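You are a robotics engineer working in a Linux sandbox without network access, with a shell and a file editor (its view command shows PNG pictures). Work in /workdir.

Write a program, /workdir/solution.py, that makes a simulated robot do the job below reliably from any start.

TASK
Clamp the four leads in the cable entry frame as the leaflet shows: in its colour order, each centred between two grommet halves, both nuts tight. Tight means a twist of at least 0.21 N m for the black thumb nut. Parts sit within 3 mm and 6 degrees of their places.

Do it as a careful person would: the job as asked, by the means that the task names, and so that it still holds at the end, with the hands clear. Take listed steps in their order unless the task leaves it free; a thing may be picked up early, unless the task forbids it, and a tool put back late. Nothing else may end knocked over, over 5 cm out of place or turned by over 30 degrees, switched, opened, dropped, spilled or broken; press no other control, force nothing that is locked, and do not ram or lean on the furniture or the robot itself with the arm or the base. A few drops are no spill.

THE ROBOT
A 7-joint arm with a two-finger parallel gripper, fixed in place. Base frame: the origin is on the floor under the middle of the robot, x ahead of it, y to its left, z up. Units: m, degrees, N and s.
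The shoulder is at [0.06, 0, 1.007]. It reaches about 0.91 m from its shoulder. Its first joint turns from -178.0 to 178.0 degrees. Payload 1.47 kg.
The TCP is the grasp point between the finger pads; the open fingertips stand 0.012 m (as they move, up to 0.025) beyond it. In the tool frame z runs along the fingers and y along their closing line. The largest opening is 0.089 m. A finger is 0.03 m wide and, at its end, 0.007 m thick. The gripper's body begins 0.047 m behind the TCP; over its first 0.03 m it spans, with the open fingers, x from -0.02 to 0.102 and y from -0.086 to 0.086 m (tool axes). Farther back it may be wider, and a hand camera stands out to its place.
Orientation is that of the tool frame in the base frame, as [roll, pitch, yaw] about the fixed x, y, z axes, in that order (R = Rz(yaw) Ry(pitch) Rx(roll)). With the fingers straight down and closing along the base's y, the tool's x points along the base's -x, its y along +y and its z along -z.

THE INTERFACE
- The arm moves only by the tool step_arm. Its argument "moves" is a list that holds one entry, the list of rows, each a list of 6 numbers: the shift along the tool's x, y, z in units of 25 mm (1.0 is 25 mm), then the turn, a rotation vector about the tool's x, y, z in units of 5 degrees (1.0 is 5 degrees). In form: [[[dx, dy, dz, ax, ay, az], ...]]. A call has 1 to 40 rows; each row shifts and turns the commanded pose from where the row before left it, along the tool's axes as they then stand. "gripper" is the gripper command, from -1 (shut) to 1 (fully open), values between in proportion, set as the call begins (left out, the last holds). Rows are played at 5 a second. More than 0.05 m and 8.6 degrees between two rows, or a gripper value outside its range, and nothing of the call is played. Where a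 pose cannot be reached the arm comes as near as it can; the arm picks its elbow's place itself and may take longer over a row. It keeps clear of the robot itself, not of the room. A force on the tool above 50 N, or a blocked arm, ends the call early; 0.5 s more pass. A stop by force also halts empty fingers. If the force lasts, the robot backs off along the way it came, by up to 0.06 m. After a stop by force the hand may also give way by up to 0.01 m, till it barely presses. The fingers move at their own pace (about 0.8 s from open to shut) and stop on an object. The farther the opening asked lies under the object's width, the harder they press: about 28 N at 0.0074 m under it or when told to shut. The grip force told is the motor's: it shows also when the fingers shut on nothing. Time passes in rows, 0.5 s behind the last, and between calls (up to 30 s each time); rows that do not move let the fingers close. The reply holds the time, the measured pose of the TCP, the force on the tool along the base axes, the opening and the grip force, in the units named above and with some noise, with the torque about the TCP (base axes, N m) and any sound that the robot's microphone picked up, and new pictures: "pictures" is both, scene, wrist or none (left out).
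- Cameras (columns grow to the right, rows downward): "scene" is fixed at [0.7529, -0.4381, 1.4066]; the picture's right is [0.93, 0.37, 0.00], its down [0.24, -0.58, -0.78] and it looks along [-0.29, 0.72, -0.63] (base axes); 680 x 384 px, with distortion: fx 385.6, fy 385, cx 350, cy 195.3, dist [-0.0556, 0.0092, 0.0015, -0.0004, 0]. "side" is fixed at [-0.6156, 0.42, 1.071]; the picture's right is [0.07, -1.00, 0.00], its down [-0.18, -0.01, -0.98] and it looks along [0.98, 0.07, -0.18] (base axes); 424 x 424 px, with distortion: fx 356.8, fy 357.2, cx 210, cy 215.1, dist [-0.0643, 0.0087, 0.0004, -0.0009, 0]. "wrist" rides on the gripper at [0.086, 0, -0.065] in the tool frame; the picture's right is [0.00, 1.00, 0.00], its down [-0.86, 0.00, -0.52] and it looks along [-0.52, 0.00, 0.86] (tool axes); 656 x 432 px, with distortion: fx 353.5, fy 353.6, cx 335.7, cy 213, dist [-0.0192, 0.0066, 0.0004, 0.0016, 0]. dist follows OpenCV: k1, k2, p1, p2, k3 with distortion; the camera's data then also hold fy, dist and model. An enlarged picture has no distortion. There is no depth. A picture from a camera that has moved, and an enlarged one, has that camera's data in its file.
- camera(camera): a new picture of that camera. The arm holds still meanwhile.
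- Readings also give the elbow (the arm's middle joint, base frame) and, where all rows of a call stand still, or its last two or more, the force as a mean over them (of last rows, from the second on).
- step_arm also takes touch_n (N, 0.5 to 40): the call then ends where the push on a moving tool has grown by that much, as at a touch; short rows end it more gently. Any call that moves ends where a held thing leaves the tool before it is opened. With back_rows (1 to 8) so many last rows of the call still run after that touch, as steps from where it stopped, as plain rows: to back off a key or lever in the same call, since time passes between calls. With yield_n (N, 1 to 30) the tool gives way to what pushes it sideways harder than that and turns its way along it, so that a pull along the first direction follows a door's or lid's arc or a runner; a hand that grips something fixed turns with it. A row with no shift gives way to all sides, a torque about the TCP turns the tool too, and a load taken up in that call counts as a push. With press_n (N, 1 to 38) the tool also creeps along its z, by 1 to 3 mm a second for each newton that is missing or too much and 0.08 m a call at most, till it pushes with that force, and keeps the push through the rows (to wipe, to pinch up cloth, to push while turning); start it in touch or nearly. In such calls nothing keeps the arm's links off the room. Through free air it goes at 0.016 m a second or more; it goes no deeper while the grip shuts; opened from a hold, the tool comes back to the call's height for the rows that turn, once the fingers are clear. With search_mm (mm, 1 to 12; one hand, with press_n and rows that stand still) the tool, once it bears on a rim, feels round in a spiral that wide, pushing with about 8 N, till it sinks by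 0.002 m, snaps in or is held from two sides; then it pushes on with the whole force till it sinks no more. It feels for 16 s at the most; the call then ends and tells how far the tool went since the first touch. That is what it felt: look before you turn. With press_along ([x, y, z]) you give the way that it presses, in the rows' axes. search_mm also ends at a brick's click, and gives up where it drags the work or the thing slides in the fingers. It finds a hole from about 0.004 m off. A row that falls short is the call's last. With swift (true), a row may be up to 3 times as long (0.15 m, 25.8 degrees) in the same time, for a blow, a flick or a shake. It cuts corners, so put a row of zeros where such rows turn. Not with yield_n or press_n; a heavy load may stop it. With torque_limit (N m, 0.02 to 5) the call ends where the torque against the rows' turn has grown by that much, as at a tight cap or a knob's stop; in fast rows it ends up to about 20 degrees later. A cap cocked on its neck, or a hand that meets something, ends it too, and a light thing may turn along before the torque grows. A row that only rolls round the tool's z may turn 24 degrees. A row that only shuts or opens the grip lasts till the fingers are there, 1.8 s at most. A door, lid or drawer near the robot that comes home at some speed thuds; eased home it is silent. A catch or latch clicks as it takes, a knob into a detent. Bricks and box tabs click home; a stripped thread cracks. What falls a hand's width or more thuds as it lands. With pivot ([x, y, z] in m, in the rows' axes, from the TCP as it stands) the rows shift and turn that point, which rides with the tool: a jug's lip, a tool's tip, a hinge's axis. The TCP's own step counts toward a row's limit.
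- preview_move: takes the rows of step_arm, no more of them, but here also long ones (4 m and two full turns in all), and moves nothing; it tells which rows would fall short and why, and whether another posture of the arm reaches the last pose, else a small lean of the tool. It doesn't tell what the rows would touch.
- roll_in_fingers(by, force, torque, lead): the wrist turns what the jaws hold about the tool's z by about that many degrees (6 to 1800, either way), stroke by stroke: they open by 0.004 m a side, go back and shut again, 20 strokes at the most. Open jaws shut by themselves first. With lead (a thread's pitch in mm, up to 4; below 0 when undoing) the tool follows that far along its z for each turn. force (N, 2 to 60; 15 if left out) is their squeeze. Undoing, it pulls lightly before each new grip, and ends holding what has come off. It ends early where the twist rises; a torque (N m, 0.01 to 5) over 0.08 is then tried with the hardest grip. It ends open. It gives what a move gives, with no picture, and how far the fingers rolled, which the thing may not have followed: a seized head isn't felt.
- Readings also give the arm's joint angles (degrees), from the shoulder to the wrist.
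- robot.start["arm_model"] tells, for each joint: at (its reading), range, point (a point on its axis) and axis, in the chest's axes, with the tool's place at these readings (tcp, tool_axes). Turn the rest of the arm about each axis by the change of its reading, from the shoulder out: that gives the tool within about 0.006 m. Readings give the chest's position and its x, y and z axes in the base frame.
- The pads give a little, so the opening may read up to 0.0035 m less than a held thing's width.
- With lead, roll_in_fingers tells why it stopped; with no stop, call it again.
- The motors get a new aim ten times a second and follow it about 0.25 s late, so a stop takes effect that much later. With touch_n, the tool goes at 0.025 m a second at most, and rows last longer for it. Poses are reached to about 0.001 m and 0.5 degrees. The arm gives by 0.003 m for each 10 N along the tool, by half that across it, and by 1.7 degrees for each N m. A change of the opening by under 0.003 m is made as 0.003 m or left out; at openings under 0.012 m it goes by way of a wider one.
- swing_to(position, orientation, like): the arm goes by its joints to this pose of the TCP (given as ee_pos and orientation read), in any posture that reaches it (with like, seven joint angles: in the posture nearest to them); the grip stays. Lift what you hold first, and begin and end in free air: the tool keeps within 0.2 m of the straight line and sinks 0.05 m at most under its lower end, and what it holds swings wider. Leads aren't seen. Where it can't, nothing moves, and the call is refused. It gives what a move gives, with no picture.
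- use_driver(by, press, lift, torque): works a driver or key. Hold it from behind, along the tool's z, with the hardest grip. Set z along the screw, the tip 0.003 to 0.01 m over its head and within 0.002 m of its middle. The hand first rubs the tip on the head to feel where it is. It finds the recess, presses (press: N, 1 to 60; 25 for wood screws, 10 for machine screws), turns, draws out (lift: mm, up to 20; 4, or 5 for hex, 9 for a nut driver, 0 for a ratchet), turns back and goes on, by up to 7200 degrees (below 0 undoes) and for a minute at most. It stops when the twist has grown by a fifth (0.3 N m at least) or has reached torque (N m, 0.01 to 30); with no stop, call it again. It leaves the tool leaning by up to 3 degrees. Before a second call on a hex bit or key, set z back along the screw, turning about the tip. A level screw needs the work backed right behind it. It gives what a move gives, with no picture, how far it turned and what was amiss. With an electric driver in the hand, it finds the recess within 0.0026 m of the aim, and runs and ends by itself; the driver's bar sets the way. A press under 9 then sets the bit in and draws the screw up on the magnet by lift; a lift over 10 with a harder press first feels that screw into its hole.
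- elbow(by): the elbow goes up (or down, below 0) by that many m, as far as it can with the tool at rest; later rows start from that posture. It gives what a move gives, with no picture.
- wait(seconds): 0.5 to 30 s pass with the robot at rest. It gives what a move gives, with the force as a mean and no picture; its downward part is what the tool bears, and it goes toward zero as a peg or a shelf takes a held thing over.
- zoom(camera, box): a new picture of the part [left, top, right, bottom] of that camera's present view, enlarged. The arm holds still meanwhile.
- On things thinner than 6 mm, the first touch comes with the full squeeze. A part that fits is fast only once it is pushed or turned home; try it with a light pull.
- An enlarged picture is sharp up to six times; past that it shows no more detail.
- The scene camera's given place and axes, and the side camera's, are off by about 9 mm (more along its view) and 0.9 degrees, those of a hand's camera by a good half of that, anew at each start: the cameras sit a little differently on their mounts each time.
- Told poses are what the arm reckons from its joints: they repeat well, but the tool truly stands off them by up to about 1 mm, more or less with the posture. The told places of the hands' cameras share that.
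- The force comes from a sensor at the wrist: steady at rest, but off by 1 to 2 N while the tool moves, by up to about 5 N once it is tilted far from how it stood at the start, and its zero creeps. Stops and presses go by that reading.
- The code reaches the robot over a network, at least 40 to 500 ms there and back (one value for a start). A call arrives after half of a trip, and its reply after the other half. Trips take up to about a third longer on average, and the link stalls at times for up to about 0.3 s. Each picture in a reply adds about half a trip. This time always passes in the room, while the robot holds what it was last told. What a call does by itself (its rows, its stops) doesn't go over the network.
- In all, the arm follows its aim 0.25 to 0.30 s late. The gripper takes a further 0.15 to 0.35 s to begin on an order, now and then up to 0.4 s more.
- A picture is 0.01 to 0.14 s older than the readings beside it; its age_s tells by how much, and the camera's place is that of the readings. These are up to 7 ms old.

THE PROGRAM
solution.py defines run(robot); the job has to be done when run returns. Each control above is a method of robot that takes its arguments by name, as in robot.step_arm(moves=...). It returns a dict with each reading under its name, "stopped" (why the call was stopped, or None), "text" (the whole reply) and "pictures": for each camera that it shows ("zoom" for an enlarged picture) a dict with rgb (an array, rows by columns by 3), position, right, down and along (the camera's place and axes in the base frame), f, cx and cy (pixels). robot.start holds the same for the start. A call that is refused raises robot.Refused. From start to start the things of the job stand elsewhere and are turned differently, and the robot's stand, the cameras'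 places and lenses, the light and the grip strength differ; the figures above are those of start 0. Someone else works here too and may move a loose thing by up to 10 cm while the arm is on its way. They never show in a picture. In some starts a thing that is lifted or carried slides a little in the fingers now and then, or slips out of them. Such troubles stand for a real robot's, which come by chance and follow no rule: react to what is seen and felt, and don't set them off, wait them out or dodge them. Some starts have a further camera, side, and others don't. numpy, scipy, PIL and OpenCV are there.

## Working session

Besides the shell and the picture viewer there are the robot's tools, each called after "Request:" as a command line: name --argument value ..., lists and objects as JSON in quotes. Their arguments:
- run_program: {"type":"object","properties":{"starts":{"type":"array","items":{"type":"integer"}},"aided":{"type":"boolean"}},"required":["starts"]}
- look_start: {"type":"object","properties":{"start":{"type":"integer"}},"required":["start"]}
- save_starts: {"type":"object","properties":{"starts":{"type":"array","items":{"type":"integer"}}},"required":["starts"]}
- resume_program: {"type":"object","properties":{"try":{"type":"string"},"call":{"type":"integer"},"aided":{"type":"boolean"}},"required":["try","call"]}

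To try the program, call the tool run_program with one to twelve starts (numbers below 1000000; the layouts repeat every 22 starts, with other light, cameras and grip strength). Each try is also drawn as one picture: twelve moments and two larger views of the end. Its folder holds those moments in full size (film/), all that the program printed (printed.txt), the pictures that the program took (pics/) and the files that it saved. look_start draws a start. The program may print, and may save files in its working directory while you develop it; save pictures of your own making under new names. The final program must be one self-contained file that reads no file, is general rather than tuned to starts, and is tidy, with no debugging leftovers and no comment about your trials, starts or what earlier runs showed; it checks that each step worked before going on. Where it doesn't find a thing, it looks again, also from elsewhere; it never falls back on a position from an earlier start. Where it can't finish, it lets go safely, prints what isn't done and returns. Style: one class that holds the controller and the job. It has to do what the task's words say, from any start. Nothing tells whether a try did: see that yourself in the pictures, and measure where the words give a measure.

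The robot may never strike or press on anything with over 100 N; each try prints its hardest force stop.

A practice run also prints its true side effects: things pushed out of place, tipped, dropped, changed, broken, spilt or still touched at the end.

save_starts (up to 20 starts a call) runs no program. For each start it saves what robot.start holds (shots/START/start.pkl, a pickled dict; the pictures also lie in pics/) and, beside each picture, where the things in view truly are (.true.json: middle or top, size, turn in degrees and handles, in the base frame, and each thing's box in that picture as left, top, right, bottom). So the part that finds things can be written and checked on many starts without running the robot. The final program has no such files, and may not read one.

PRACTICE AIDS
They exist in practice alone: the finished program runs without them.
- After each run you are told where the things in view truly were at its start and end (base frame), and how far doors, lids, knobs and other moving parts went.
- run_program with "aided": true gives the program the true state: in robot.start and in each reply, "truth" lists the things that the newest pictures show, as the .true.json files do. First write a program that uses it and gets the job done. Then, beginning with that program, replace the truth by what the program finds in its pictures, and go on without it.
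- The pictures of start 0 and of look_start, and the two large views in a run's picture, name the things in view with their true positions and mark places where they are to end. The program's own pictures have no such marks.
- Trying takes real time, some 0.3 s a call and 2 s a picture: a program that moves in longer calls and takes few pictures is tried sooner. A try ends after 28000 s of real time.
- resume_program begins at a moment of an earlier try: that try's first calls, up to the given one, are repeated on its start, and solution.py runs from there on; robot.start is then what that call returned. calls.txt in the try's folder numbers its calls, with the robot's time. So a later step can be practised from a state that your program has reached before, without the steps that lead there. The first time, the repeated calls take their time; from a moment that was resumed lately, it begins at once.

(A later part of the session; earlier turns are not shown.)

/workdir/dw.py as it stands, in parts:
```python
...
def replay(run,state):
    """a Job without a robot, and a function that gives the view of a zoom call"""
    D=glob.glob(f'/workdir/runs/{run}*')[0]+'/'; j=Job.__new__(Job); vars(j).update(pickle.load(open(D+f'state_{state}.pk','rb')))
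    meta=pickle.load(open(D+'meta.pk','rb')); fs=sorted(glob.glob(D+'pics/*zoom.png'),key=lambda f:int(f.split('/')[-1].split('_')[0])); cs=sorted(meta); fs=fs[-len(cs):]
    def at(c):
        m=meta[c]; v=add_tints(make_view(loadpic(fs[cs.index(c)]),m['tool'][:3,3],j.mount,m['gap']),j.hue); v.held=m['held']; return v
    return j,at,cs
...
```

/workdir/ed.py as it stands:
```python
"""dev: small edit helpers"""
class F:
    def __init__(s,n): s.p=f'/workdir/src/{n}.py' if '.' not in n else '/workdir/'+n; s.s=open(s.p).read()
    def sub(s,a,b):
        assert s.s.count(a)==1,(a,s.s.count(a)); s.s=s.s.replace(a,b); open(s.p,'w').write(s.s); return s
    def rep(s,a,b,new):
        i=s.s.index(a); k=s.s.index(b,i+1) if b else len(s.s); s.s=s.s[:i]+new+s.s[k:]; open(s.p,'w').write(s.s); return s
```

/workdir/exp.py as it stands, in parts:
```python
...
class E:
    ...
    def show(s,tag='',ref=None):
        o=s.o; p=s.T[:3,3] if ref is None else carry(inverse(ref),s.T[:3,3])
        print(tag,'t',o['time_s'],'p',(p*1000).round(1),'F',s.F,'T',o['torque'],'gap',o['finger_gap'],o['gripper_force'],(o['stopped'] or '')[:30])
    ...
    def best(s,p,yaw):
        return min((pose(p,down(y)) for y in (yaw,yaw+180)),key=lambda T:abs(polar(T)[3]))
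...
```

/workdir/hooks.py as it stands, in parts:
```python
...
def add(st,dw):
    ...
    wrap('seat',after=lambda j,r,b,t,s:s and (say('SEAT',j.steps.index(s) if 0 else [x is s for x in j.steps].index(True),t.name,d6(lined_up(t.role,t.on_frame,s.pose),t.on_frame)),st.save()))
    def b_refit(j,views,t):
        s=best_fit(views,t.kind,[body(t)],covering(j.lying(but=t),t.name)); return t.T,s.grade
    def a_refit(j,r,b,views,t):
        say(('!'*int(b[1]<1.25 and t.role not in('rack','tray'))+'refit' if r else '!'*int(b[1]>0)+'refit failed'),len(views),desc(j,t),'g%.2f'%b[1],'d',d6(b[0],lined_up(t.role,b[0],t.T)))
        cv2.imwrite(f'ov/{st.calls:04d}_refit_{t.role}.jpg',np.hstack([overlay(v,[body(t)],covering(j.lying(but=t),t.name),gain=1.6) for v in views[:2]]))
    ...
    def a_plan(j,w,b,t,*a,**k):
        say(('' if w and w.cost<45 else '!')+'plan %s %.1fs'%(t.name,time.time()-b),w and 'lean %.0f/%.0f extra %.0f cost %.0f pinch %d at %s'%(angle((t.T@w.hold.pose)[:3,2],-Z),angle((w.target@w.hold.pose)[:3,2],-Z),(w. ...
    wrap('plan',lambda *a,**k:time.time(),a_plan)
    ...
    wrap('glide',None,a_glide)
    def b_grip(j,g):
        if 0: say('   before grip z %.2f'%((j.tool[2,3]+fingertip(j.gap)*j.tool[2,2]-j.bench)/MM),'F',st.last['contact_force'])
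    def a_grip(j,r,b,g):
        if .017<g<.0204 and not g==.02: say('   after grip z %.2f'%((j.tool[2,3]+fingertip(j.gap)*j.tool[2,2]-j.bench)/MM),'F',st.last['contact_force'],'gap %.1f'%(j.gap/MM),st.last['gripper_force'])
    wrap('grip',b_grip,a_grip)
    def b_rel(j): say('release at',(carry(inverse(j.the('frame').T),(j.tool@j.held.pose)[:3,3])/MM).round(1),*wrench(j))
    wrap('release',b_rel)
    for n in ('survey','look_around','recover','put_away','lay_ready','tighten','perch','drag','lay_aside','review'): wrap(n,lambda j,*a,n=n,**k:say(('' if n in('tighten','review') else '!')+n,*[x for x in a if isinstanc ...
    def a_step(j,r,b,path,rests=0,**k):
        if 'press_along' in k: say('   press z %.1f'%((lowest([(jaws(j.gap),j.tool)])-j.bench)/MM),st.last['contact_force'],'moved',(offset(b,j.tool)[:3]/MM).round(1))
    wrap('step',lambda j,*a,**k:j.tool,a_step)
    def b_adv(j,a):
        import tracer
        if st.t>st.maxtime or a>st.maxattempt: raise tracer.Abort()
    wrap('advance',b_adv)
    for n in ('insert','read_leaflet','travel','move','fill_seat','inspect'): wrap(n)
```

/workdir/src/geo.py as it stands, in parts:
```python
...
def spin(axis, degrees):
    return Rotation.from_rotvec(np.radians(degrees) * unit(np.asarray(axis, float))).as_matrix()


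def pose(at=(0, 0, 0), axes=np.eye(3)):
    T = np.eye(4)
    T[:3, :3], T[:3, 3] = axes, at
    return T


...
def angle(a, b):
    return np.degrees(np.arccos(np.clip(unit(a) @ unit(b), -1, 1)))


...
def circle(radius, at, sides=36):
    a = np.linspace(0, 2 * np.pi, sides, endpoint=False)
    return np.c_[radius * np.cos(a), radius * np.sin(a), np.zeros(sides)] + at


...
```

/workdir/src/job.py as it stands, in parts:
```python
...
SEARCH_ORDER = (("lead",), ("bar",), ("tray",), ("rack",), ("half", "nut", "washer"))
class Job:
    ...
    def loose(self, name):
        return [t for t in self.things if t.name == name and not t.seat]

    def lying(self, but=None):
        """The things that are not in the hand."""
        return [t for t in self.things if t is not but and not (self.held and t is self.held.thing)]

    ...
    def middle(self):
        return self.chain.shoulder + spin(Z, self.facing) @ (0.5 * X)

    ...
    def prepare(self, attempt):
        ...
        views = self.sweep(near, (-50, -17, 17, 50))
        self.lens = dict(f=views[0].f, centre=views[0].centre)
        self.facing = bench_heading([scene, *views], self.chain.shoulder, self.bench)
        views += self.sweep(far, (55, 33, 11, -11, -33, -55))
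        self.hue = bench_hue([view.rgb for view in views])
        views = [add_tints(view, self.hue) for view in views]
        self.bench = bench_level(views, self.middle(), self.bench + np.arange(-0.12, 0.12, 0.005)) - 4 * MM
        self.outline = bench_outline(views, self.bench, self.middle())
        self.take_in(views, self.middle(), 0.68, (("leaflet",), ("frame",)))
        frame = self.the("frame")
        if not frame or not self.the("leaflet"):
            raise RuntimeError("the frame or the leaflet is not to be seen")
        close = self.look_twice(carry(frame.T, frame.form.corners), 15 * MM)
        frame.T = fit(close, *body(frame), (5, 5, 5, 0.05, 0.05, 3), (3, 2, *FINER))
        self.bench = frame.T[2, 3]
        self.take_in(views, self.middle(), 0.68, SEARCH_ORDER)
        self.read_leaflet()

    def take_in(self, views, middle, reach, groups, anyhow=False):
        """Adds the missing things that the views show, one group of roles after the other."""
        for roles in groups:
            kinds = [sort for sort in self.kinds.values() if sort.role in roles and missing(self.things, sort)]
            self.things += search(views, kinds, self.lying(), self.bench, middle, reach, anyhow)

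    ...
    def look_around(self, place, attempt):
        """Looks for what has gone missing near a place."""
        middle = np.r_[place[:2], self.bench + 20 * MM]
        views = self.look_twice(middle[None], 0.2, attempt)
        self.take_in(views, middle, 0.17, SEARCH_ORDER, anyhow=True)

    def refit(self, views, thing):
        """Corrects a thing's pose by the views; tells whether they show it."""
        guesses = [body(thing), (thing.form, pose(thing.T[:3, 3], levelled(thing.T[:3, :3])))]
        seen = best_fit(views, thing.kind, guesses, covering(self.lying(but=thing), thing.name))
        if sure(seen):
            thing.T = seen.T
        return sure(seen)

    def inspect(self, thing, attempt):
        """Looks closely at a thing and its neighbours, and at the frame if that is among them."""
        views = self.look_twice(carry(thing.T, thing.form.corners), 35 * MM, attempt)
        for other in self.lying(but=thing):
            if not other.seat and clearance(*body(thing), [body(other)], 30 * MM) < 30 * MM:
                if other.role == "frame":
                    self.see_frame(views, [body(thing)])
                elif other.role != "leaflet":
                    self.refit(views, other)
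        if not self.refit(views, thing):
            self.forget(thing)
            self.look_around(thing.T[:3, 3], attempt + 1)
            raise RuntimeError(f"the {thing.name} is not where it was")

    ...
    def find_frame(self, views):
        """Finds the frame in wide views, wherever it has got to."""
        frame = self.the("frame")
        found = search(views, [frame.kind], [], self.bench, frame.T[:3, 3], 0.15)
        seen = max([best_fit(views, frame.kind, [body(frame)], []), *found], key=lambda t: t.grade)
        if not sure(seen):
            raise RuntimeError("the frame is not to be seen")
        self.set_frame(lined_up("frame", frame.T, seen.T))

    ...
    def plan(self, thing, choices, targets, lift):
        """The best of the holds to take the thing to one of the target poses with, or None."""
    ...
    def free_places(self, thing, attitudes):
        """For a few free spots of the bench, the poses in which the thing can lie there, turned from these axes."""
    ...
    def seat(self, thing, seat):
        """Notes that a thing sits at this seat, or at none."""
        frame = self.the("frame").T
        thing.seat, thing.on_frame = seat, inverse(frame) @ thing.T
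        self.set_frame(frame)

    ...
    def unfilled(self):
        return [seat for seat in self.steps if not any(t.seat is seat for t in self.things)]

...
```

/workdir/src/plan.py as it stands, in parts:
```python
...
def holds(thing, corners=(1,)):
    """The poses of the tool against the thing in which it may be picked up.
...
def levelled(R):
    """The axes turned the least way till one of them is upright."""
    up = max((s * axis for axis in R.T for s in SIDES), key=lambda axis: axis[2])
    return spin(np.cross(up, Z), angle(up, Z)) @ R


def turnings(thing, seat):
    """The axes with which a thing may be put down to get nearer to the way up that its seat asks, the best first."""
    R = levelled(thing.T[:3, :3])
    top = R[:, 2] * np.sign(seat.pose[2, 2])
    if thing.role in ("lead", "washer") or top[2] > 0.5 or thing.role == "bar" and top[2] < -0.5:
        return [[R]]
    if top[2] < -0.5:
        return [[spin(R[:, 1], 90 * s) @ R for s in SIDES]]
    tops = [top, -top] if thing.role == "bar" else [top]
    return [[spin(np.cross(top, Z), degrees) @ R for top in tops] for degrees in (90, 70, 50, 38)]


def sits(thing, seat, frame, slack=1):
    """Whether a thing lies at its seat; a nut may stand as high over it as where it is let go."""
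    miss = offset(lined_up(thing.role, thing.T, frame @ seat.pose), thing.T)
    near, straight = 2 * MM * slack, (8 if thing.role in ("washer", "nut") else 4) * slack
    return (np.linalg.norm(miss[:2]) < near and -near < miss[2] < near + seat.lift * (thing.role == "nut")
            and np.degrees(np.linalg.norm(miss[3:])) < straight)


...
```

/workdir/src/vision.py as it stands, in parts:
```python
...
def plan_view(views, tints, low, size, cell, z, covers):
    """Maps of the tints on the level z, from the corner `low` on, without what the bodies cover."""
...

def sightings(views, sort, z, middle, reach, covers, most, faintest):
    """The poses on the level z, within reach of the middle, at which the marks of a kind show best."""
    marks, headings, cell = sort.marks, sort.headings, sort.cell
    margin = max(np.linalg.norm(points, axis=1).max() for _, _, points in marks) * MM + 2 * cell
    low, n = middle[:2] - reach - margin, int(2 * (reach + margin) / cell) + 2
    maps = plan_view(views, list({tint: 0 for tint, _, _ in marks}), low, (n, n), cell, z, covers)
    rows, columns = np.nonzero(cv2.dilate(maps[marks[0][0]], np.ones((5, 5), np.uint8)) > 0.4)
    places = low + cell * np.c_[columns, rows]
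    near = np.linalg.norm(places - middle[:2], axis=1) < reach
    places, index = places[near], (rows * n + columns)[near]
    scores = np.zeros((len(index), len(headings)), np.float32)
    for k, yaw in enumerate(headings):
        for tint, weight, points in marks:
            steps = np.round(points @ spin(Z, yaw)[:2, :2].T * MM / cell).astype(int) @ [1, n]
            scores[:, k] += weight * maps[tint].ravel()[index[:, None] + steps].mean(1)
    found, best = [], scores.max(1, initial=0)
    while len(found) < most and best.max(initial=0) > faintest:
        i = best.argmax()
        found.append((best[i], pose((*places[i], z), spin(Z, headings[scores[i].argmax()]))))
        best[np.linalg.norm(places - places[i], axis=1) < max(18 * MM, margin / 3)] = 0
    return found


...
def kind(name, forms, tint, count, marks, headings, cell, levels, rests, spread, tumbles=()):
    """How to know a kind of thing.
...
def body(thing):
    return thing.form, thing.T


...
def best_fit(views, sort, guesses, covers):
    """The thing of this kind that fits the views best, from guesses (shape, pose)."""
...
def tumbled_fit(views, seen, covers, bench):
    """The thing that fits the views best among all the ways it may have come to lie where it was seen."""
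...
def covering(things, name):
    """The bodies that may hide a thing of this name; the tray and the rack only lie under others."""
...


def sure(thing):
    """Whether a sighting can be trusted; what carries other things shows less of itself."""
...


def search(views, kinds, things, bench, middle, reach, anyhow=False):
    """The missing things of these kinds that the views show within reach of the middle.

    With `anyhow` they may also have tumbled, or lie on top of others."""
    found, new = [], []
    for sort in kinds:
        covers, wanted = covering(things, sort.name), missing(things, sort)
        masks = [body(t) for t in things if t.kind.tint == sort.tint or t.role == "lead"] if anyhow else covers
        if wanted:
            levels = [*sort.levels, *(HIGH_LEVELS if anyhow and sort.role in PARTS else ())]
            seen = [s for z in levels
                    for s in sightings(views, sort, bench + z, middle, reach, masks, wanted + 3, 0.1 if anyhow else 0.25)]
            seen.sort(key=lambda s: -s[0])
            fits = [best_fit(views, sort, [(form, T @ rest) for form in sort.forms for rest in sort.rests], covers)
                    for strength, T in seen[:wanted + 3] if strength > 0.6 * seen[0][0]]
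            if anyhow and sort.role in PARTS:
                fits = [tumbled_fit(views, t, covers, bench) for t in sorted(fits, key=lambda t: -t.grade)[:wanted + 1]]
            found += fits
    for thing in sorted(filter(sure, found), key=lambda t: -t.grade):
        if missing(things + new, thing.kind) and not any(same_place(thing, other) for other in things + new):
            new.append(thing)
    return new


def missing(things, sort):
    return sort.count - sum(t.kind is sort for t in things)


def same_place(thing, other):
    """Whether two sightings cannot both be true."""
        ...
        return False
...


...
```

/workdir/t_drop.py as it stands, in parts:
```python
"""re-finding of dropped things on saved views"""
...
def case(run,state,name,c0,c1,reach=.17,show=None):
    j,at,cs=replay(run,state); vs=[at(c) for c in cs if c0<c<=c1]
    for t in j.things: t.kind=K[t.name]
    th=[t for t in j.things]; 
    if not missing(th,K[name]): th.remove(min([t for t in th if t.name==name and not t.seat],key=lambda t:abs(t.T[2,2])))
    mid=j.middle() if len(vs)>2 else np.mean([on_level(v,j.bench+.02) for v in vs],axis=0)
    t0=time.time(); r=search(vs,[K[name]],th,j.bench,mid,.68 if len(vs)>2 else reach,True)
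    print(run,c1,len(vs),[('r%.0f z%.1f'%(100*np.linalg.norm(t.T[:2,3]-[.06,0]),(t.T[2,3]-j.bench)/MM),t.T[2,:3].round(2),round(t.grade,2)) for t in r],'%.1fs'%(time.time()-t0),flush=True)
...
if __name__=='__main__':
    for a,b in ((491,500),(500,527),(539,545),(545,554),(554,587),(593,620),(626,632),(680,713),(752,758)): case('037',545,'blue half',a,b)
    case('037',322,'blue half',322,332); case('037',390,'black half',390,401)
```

```bash
cd /workdir && cat > tmp/e.py <<'E'
from ed import F
v=F('vision')
v.rep('def sightings(','''    scores = np.zeros((len(index)''','''def sightings(views, sort, z, area, covers, most, faintest):
    """The poses on the level z, within the area's outline, at which the marks of a kind show best."""
    marks, headings, cell = sort.marks, sort.headings, sort.cell
    margin = max(np.linalg.norm(points, axis=1).max() for _, _, points in marks) * MM + 2 * cell
    low, (n, m) = area.min(0) - margin, ((np.ptp(area, axis=0) + 2 * margin) / cell + 2).astype(int).tolist()
    maps = plan_view(views, list({tint: 0 for tint, _, _ in marks}), low, (n, m), cell, z, covers)
    within = cv2.fillConvexPoly(np.zeros((m, n), np.uint8), np.int32((area - low) / cell), 1)
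    rows, columns = np.nonzero(within * cv2.dilate(maps[marks[0][0]], np.ones((5, 5), np.uint8)) > 0.4)
    places, index = low + cell * np.c_[columns, rows], rows * n + columns
''')
v.rep('def search(','''def missing''','''def candidates(views, sort, things, bench, area, anyhow):
    """The best fits of a kind to the places where its marks show."""
    covers, wanted = covering(things, sort.name), missing(things, sort)
    tumbled = anyhow and sort.role in PARTS
    masks = [body(t) for t in things if t.kind.tint == sort.tint or t.role == "lead"] if anyhow else covers
    most, faintest = (wanted + 6, 0.1) if tumbled else (wanted + 3, 0.25)
    seen = [s for z in (*sort.levels, *(HIGH_LEVELS if tumbled else ()))
            for s in sightings(views, sort, bench + z, area, masks, most, faintest)]
    places = []
    for strength, T in sorted(seen, key=lambda s: -s[0]):
        if strength > 0.55 * max(s for s, _ in seen) and sum(np.hypot(*(T - U)[:2, 3]) < 25 * MM for U in places) < 2:
            places.append(T)
    fits = [best_fit(views, sort, [(form, T @ rest) for form in sort.forms for rest in sort.rests], covers)
            for T in places[:most]]
    if tumbled:
        return [tumbled_fit(views, t, covers, bench) for t in sorted(fits, key=lambda t: -t.grade)[:wanted + 2]]
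    return fits


def search(views, kinds, things, bench, area, anyhow=False):
    """The missing things of these kinds that the views show within the area's outline.

    With `anyhow` they may also have tumbled, or lie on top of others."""
    found = [t for sort in kinds if missing(things, sort) for t in candidates(views, sort, things, bench, area, anyhow)]
    new = []
    for thing in sorted(filter(sure, found), key=lambda t: -t.grade):
        if missing(things + new, thing.kind) and not any(same_place(thing, other) for other in things + new):
            new.append(thing)
    return new


''')
j=F('job')
j.sub('self.take_in(views, self.middle(), 0.68, (("leaflet",), ("frame",)))','self.take_in(views, self.outline, (("leaflet",), ("frame",)))')
j.s=j.s.replace('self.take_in(views, self.middle(), 0.68, SEARCH_ORDER','self.take_in(views, self.outline, SEARCH_ORDER'); j.sub('def take_in(self, views, middle, reach, groups, anyhow=False):','def take_in(self, views, area, groups, anyhow=False):')
j.sub('''            kinds = [sort for sort in self.kinds.values() if sort.role in roles and missing(self.things, sort)]
            self.things += search(views, kinds, self.lying(), self.bench, middle, reach, anyhow)''','''            kinds = [sort for sort in self.kinds.values() if sort.role in roles and missing(self.things, sort)]
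            self.things += search(views, kinds, self.lying(), self.bench, area, anyhow)''')
j.sub('self.take_in(views, middle, 0.17, SEARCH_ORDER, anyhow=True)','self.take_in(views, circle(0.19, middle)[:, :2], SEARCH_ORDER, anyhow=True)')
j.sub('self.bench, frame.T[:3, 3], 0.15)','self.bench, circle(0.15, frame.T[:3, 3])[:, :2])')
j.rep('''    def refit(''','''    def inspect''','''    def refit(self, views, thing, doubt=0):
        """Corrects a thing's pose by the views and tells whether they show it.

        A fit with a grade below `doubt` is set against all the other ways that the thing may lie."""
        covers = covering(self.lying(but=thing), thing.name)
        guesses = [body(thing), (thing.form, pose(thing.T[:3, 3], levelled(thing.T[:3, :3])))]
        seen = best_fit(views, thing.kind, guesses, covers)
        if seen.grade < doubt:
            seen = tumbled_fit(views, seen, covers, self.bench)
        if sure(seen):
            thing.T = seen.T
        return sure(seen)

''')
j.sub('''        if not self.refit(views, thing):
            self.forget''','''        if not self.refit(views, thing, 1.2 if abs(thing.T[2, 2]) > 0.95 else 1.7):
            self.forget''')
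p=F('plan')
p.rep('def turnings','def sits','''def turnings(thing, seat):
    """The axes with which a thing may be put down to get nearer to the way up that its seat asks, the best first.

    The last choice is to leave it the way up that it is."""
    R = levelled(thing.T[:3, :3])
    top = R[:, 2] * np.sign(seat.pose[2, 2])
    if thing.role in ("lead", "washer") or top[2] > 0.5 or thing.role == "bar" and top[2] < -0.5:
        return [[R]]
    if top[2] < -0.5:
        return [[spin(R[:, 1], 90 * s) @ R for s in SIDES], [R]]
    tops = [top, -top] if thing.role == "bar" else [top]
    return [[spin(np.cross(top, Z), degrees) @ R for top in tops] for degrees in (90, 70, 50, 38, 0)]


''')
F('hooks.py').sub('def b_refit(j,views,t):','def b_refit(j,views,t,*a):').sub('def a_refit(j,r,b,views,t):','def a_refit(j,r,b,views,t,*a):').sub("say(('' if w and w.cost<45 else '!')+'plan","say(('' if not w or w.cost<45 else '!')+'plan").sub("'drag','lay_aside','review')","'drag','review')")
F('t_drop.py').sub("j.bench,mid,.68 if len(vs)>2 else reach,True)","j.bench,j.outline if len(vs)>2 else circle(reach,mid)[:,:2],True)")
E
./py tmp/e.py; grep -n 'take_in' src/job.py; ./py t_drop.py; cat > tmp/a.py <<'E'
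from dw import *
j,at,cs=replay('037',647); t=j.loose('blue half')[0]; seat=j.unfilled()[0]
for att in turnings(t,seat):
    turning = angle(att[0][2], t.T[2, :3]) > 30
    ch=list(holds(t,(1,0,-1) if turning else (1,))); t0=time.time()
    w=j.plan(t,ch,next(j.free_places(t,att)),3*MM); print(turning,w and (w.cost,w.hold.width,angle((t.T@w.hold.pose)[:3,2],-Z)),time.time()-t0)
E
./py tmp/a.py
```

```text
253:        self.take_in(views, self.outline, (("leaflet",), ("frame",)))
260:        self.take_in(views, self.outline, SEARCH_ORDER)
263:    def take_in(self, views, area, groups, anyhow=False):
290:        self.take_in(views, self.outline, SEARCH_ORDER)
291:        self.take_in(views, self.outline, SEARCH_ORDER, anyhow=True)
306:        self.take_in(views, circle(0.19, middle)[:, :2], SEARCH_ORDER, anyhow=True)
037 500 2 [('r56 z20.7', array([-1.  , -0.  , -0.02]), np.float64(1.51))] 8.0s
037 527 9 [('r57 z20.5', array([-1.  , -0.02,  0.06]), np.float64(1.58))] 6.9s
037 545 2 [('r56 z20.8', array([-1.  ,  0.01, -0.  ]), np.float64(1.55))] 7.8s
037 554 2 [('r56 z20.4', array([-1.  ,  0.01, -0.  ]), np.float64(1.59))] 6.9s
037 587 11 [('r56 z20.3', array([-1.  ,  0.01, -0.04]), np.float64(1.49))] 15.4s
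037 620 9 [('r56 z20.7', array([-1.  ,  0.02, -0.01]), np.float64(1.58))] 16.1s
037 632 2 [('r56 z22.2', array([-1.  ,  0.  ,  0.04]), np.float64(1.58))] 8.2s
037 713 11 [('r56 z20.2', array([-1., -0., -0.]), np.float64(1.43))] 22.8s
037 758 2 [('r56 z21.1', array([-1.  ,  0.  , -0.02]), np.float64(1.54))] 8.3s
037 332 2 [('r49 z15.8', array([ 0.01,  1.  , -0.  ]), np.float64(1.56))] 5.5s
037 401 2 [('r49 z8.1', array([ 0.01, -0.01, -1.  ]), np.float64(1.53))] 2.8s
True None 2.4177486896514893
True None 2.3493757247924805
True None 2.2738969326019287
True None 2.2667899131774902
False (np.float64(104.37181420664868), np.float64(0.034), np.float64(40.76794657306468)) 0.7260007858276367
```

```bash
cd /workdir && ls && wc -l src/*.py && cat solution.py && cat tracer.py
```

```text
__pycache__
dev.py
dv.py
dw.py
ed.py
exp.py
geo_old.py
hooks.py
lg
mont.py
pics
py
runs
shots
sol_trace.py
solution.py
src
start0
t_a.py
t_cal.py
t_cal2.py
t_cal3.py
t_cal4.py
t_drop.py
t_find.py
t_frame.py
t_frame2.py
t_h.py
t_l.py
t_leaf.py
t_lv.py
t_parts.py
t_parts2.py
t_plan.py
t_st.py
t_top.py
t_up.py
tmp
tracer.py
  286 src/geo.py
   44 src/hand.py
  799 src/job.py
   51 src/kin.py
   84 src/models.py
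  146 src/plan.py
  459 src/vision.py
 1869 total
import sys; sys.path.insert(0,'/workdir')
import tracer
def run(robot):
    tracer.go(robot,'/workdir/runs/033_start2/state_304.pk',main=tracer.dropping(range(8,17),3),maxtrouble=30,maxtime=3500,maxattempt=8)
"""dev only: logs and overlays round the Job's methods"""
from dw import *
import dw, traceback
class Tr: pass
class Abort(Exception): pass
def install(robot, maxtrouble):
    os.makedirs('ov',exist_ok=True); log=open('log.txt','w',buffering=1); st=Tr(); st.calls=0; st.t=0; st.truth=None; st.t0=time.time(); st.troubles=0
    def say(*a): print(f'c{st.calls} t{st.t:.0f}',*a,file=log)
    class R:
        Refused=robot.Refused; start=robot.start
        def __getattr__(s,n):
            f=getattr(robot,n)
            def g(**k):
                try: o=f(**k)
                except robot.Refused as e: say('!REFUSED',n,e,k if n=='swing_to' else '',st.joints); raise
                st.calls+=1; st.t=o.get('time_s',st.t)
                if 'ee_pos' in o: st.before,st.last=getattr(st,'last',o),o; st.joints=o['joint angles']
                if o.get('truth'): st.truth=o['truth']
                if o.get('stopped'): say(('' if 'as much as was asked' in o['stopped'] or 'torque asked' in o['stopped'] else '!')+'STOP',n,o['stopped'].replace('the force on the tool changed by as much as was asked','touch').split('; the commanded')[0][:130])
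                if 'sound' in o.get('text','') or 'heard' in o.get('text',''): say('!SOUND',[l for l in o['text'].split('\n') if 'sound' in l or 'heard' in l])
                if n=='roll_in_fingers': say('roll',o.get('fingers rolled'),o.get('strokes'),o['ee_pos'],o['joint angles'][-1],o['torque'])
                return o
            return g
    def ov(tag,view,bodies,covers=()):
        cv2.imwrite(f'ov/{st.calls:04d}_{tag}.jpg',overlay(view,bodies,covers,gain=1.6),[1,90])
    def wrap(name,before=None,after=None):
        f=getattr(Job,name)
        def g(j,*a,**k):
            b=before(j,*a,**k) if before else None
            try: r=f(j,*a,**k)
            except RuntimeError as e:
                if not getattr(e,'told',0):
                    say('!TROUBLE',name,str(e).split('; the comm')[0]); e.told=1; st.troubles+=1; st.save()
                    if st.troubles>=maxtrouble: raise Abort()
                raise
            if after: after(j,r,b,*a,**k)
            return r
        setattr(Job,name,g)
    st.say,st.ov,st.wrap=say,ov,wrap
    import hooks; hooks.add(st,dw)
    return R(),st
def save(j,f):
    d={k:v for k,v in vars(j).items() if k!='robot'}; pickle.dump(d,open(f,'wb'))
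def go(robot,state=None,main=None,maxtrouble=5,maxtime=2600,maxattempt=9):
    r,st=install(robot,maxtrouble); st.maxtime=maxtime; st.maxattempt=maxattempt
    if state:
        j=Job.__new__(Job); vars(j).update(pickle.load(open(state,'rb'))); j.robot=r; st.calls=int(state.split('_')[-1][:-3]); st.last=robot.start
        K=catalogue(); new=seats([(j.steps[4+i].name,j.steps[i].name) for i in range(4)]) if len(j.steps)==17 else j.steps
        for a,b in zip(j.steps,new): vars(a).update(vars(b))
        j.kinds['nut'].forms[:]=K['nut'].forms
        for t in j.things:
            if t.role=='nut': t.form=K['nut'].forms[0]
        if 'ee_pos' in robot.start: j.read({**robot.start,'stopped':None})
    else: j=Job(r)
    st.save=lambda: (save(j,f'state_{st.calls}.pk'),pickle.dump(st.meta,open('meta.pk','wb')))
    try: main(j,st) if main else j.work()
    except Abort: print('ABORT')
    except Exception as e: open('exc.txt','w').write(traceback.format_exc()); print('EXC',repr(e))
    st.save()
    print('fitted',sum(bool(t.seat) for t in j.things),'tight',j.tightened,'calls',st.calls,'t',st.t,'real %.0f cpu %.0f'%(time.time()-st.t0,time.process_time()),'troubles',st.troubles)
def only(keep,tighten=True):
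    """a main that fits only these seats"""
    def main(j,st):
        j.prepare(0); j.steps=[j.steps[i] for i in keep]; j.reviewed=True
        if not tighten: Job.tighten=lambda j,n:None
        j.work()
    return main
def loose(j,st):
    """a main that leaves the nuts loose"""
    Job.tighten=lambda j,n:None
    j.work()
def dropping(drops,seed=0,upto=17,keep=None,recover=False):
    """a main that lets the parts for these seats fall on their way (list; repeats allowed)"""
    def main(j,st):
        rng=np.random.default_rng(seed); todo=list(drops); insert=Job.insert
        Job.tighten=lambda j,n:None
        if keep and not j.steps: j.prepare(0); j.steps=[j.steps[i] for i in keep]
        def ins(j,seat):
            i=[x is seat for x in j.steps].index(True)
            if i>=upto: raise Abort()
            if i not in todo: return insert(j,seat)
            todo.remove(i); f=rng.uniform(-.5,1); th=j.held.thing
            end=j.ending(th,inverse(j.held.pose),j.held.hold.width,alike(th.role,j.the('frame').T@seat.pose),seat.lift+3*MM)
            goal=j.raised(end.target@inverse(j.held.pose)); top=j.raised(j.tool)
            if f<0: d=offset(j.tool,top); j.glide(nudged(j.tool,d*min(1,-2*f)),15*MM); path=[]
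            else:
                j.rise(); q=posture(j.chain,goal); q0=j.joints; qf=q0+(q-q0)*f; j.swing(forward(j.chain,qf)[0],qf)
                path=[nudged(j.tool,offset(j.tool,goal)*[1,1,1,0,0,0]/max(apart(j.tool,goal)[0],.1)*.02*k) for k in range(1,5)]
            st.say('!DROP',th.name,'f %.2f'%f,'at',(carry(inverse(j.the('frame').T),(j.tool@j.held.pose)[:3,3])/MM).round())
            j.step(path,3,gripper=float(np.clip(2*(j.gap+.012)/OPEN-1,-1,1)))
        Job.insert=ins
        if recover: j.recover(1)
        j.work()
    return main
```

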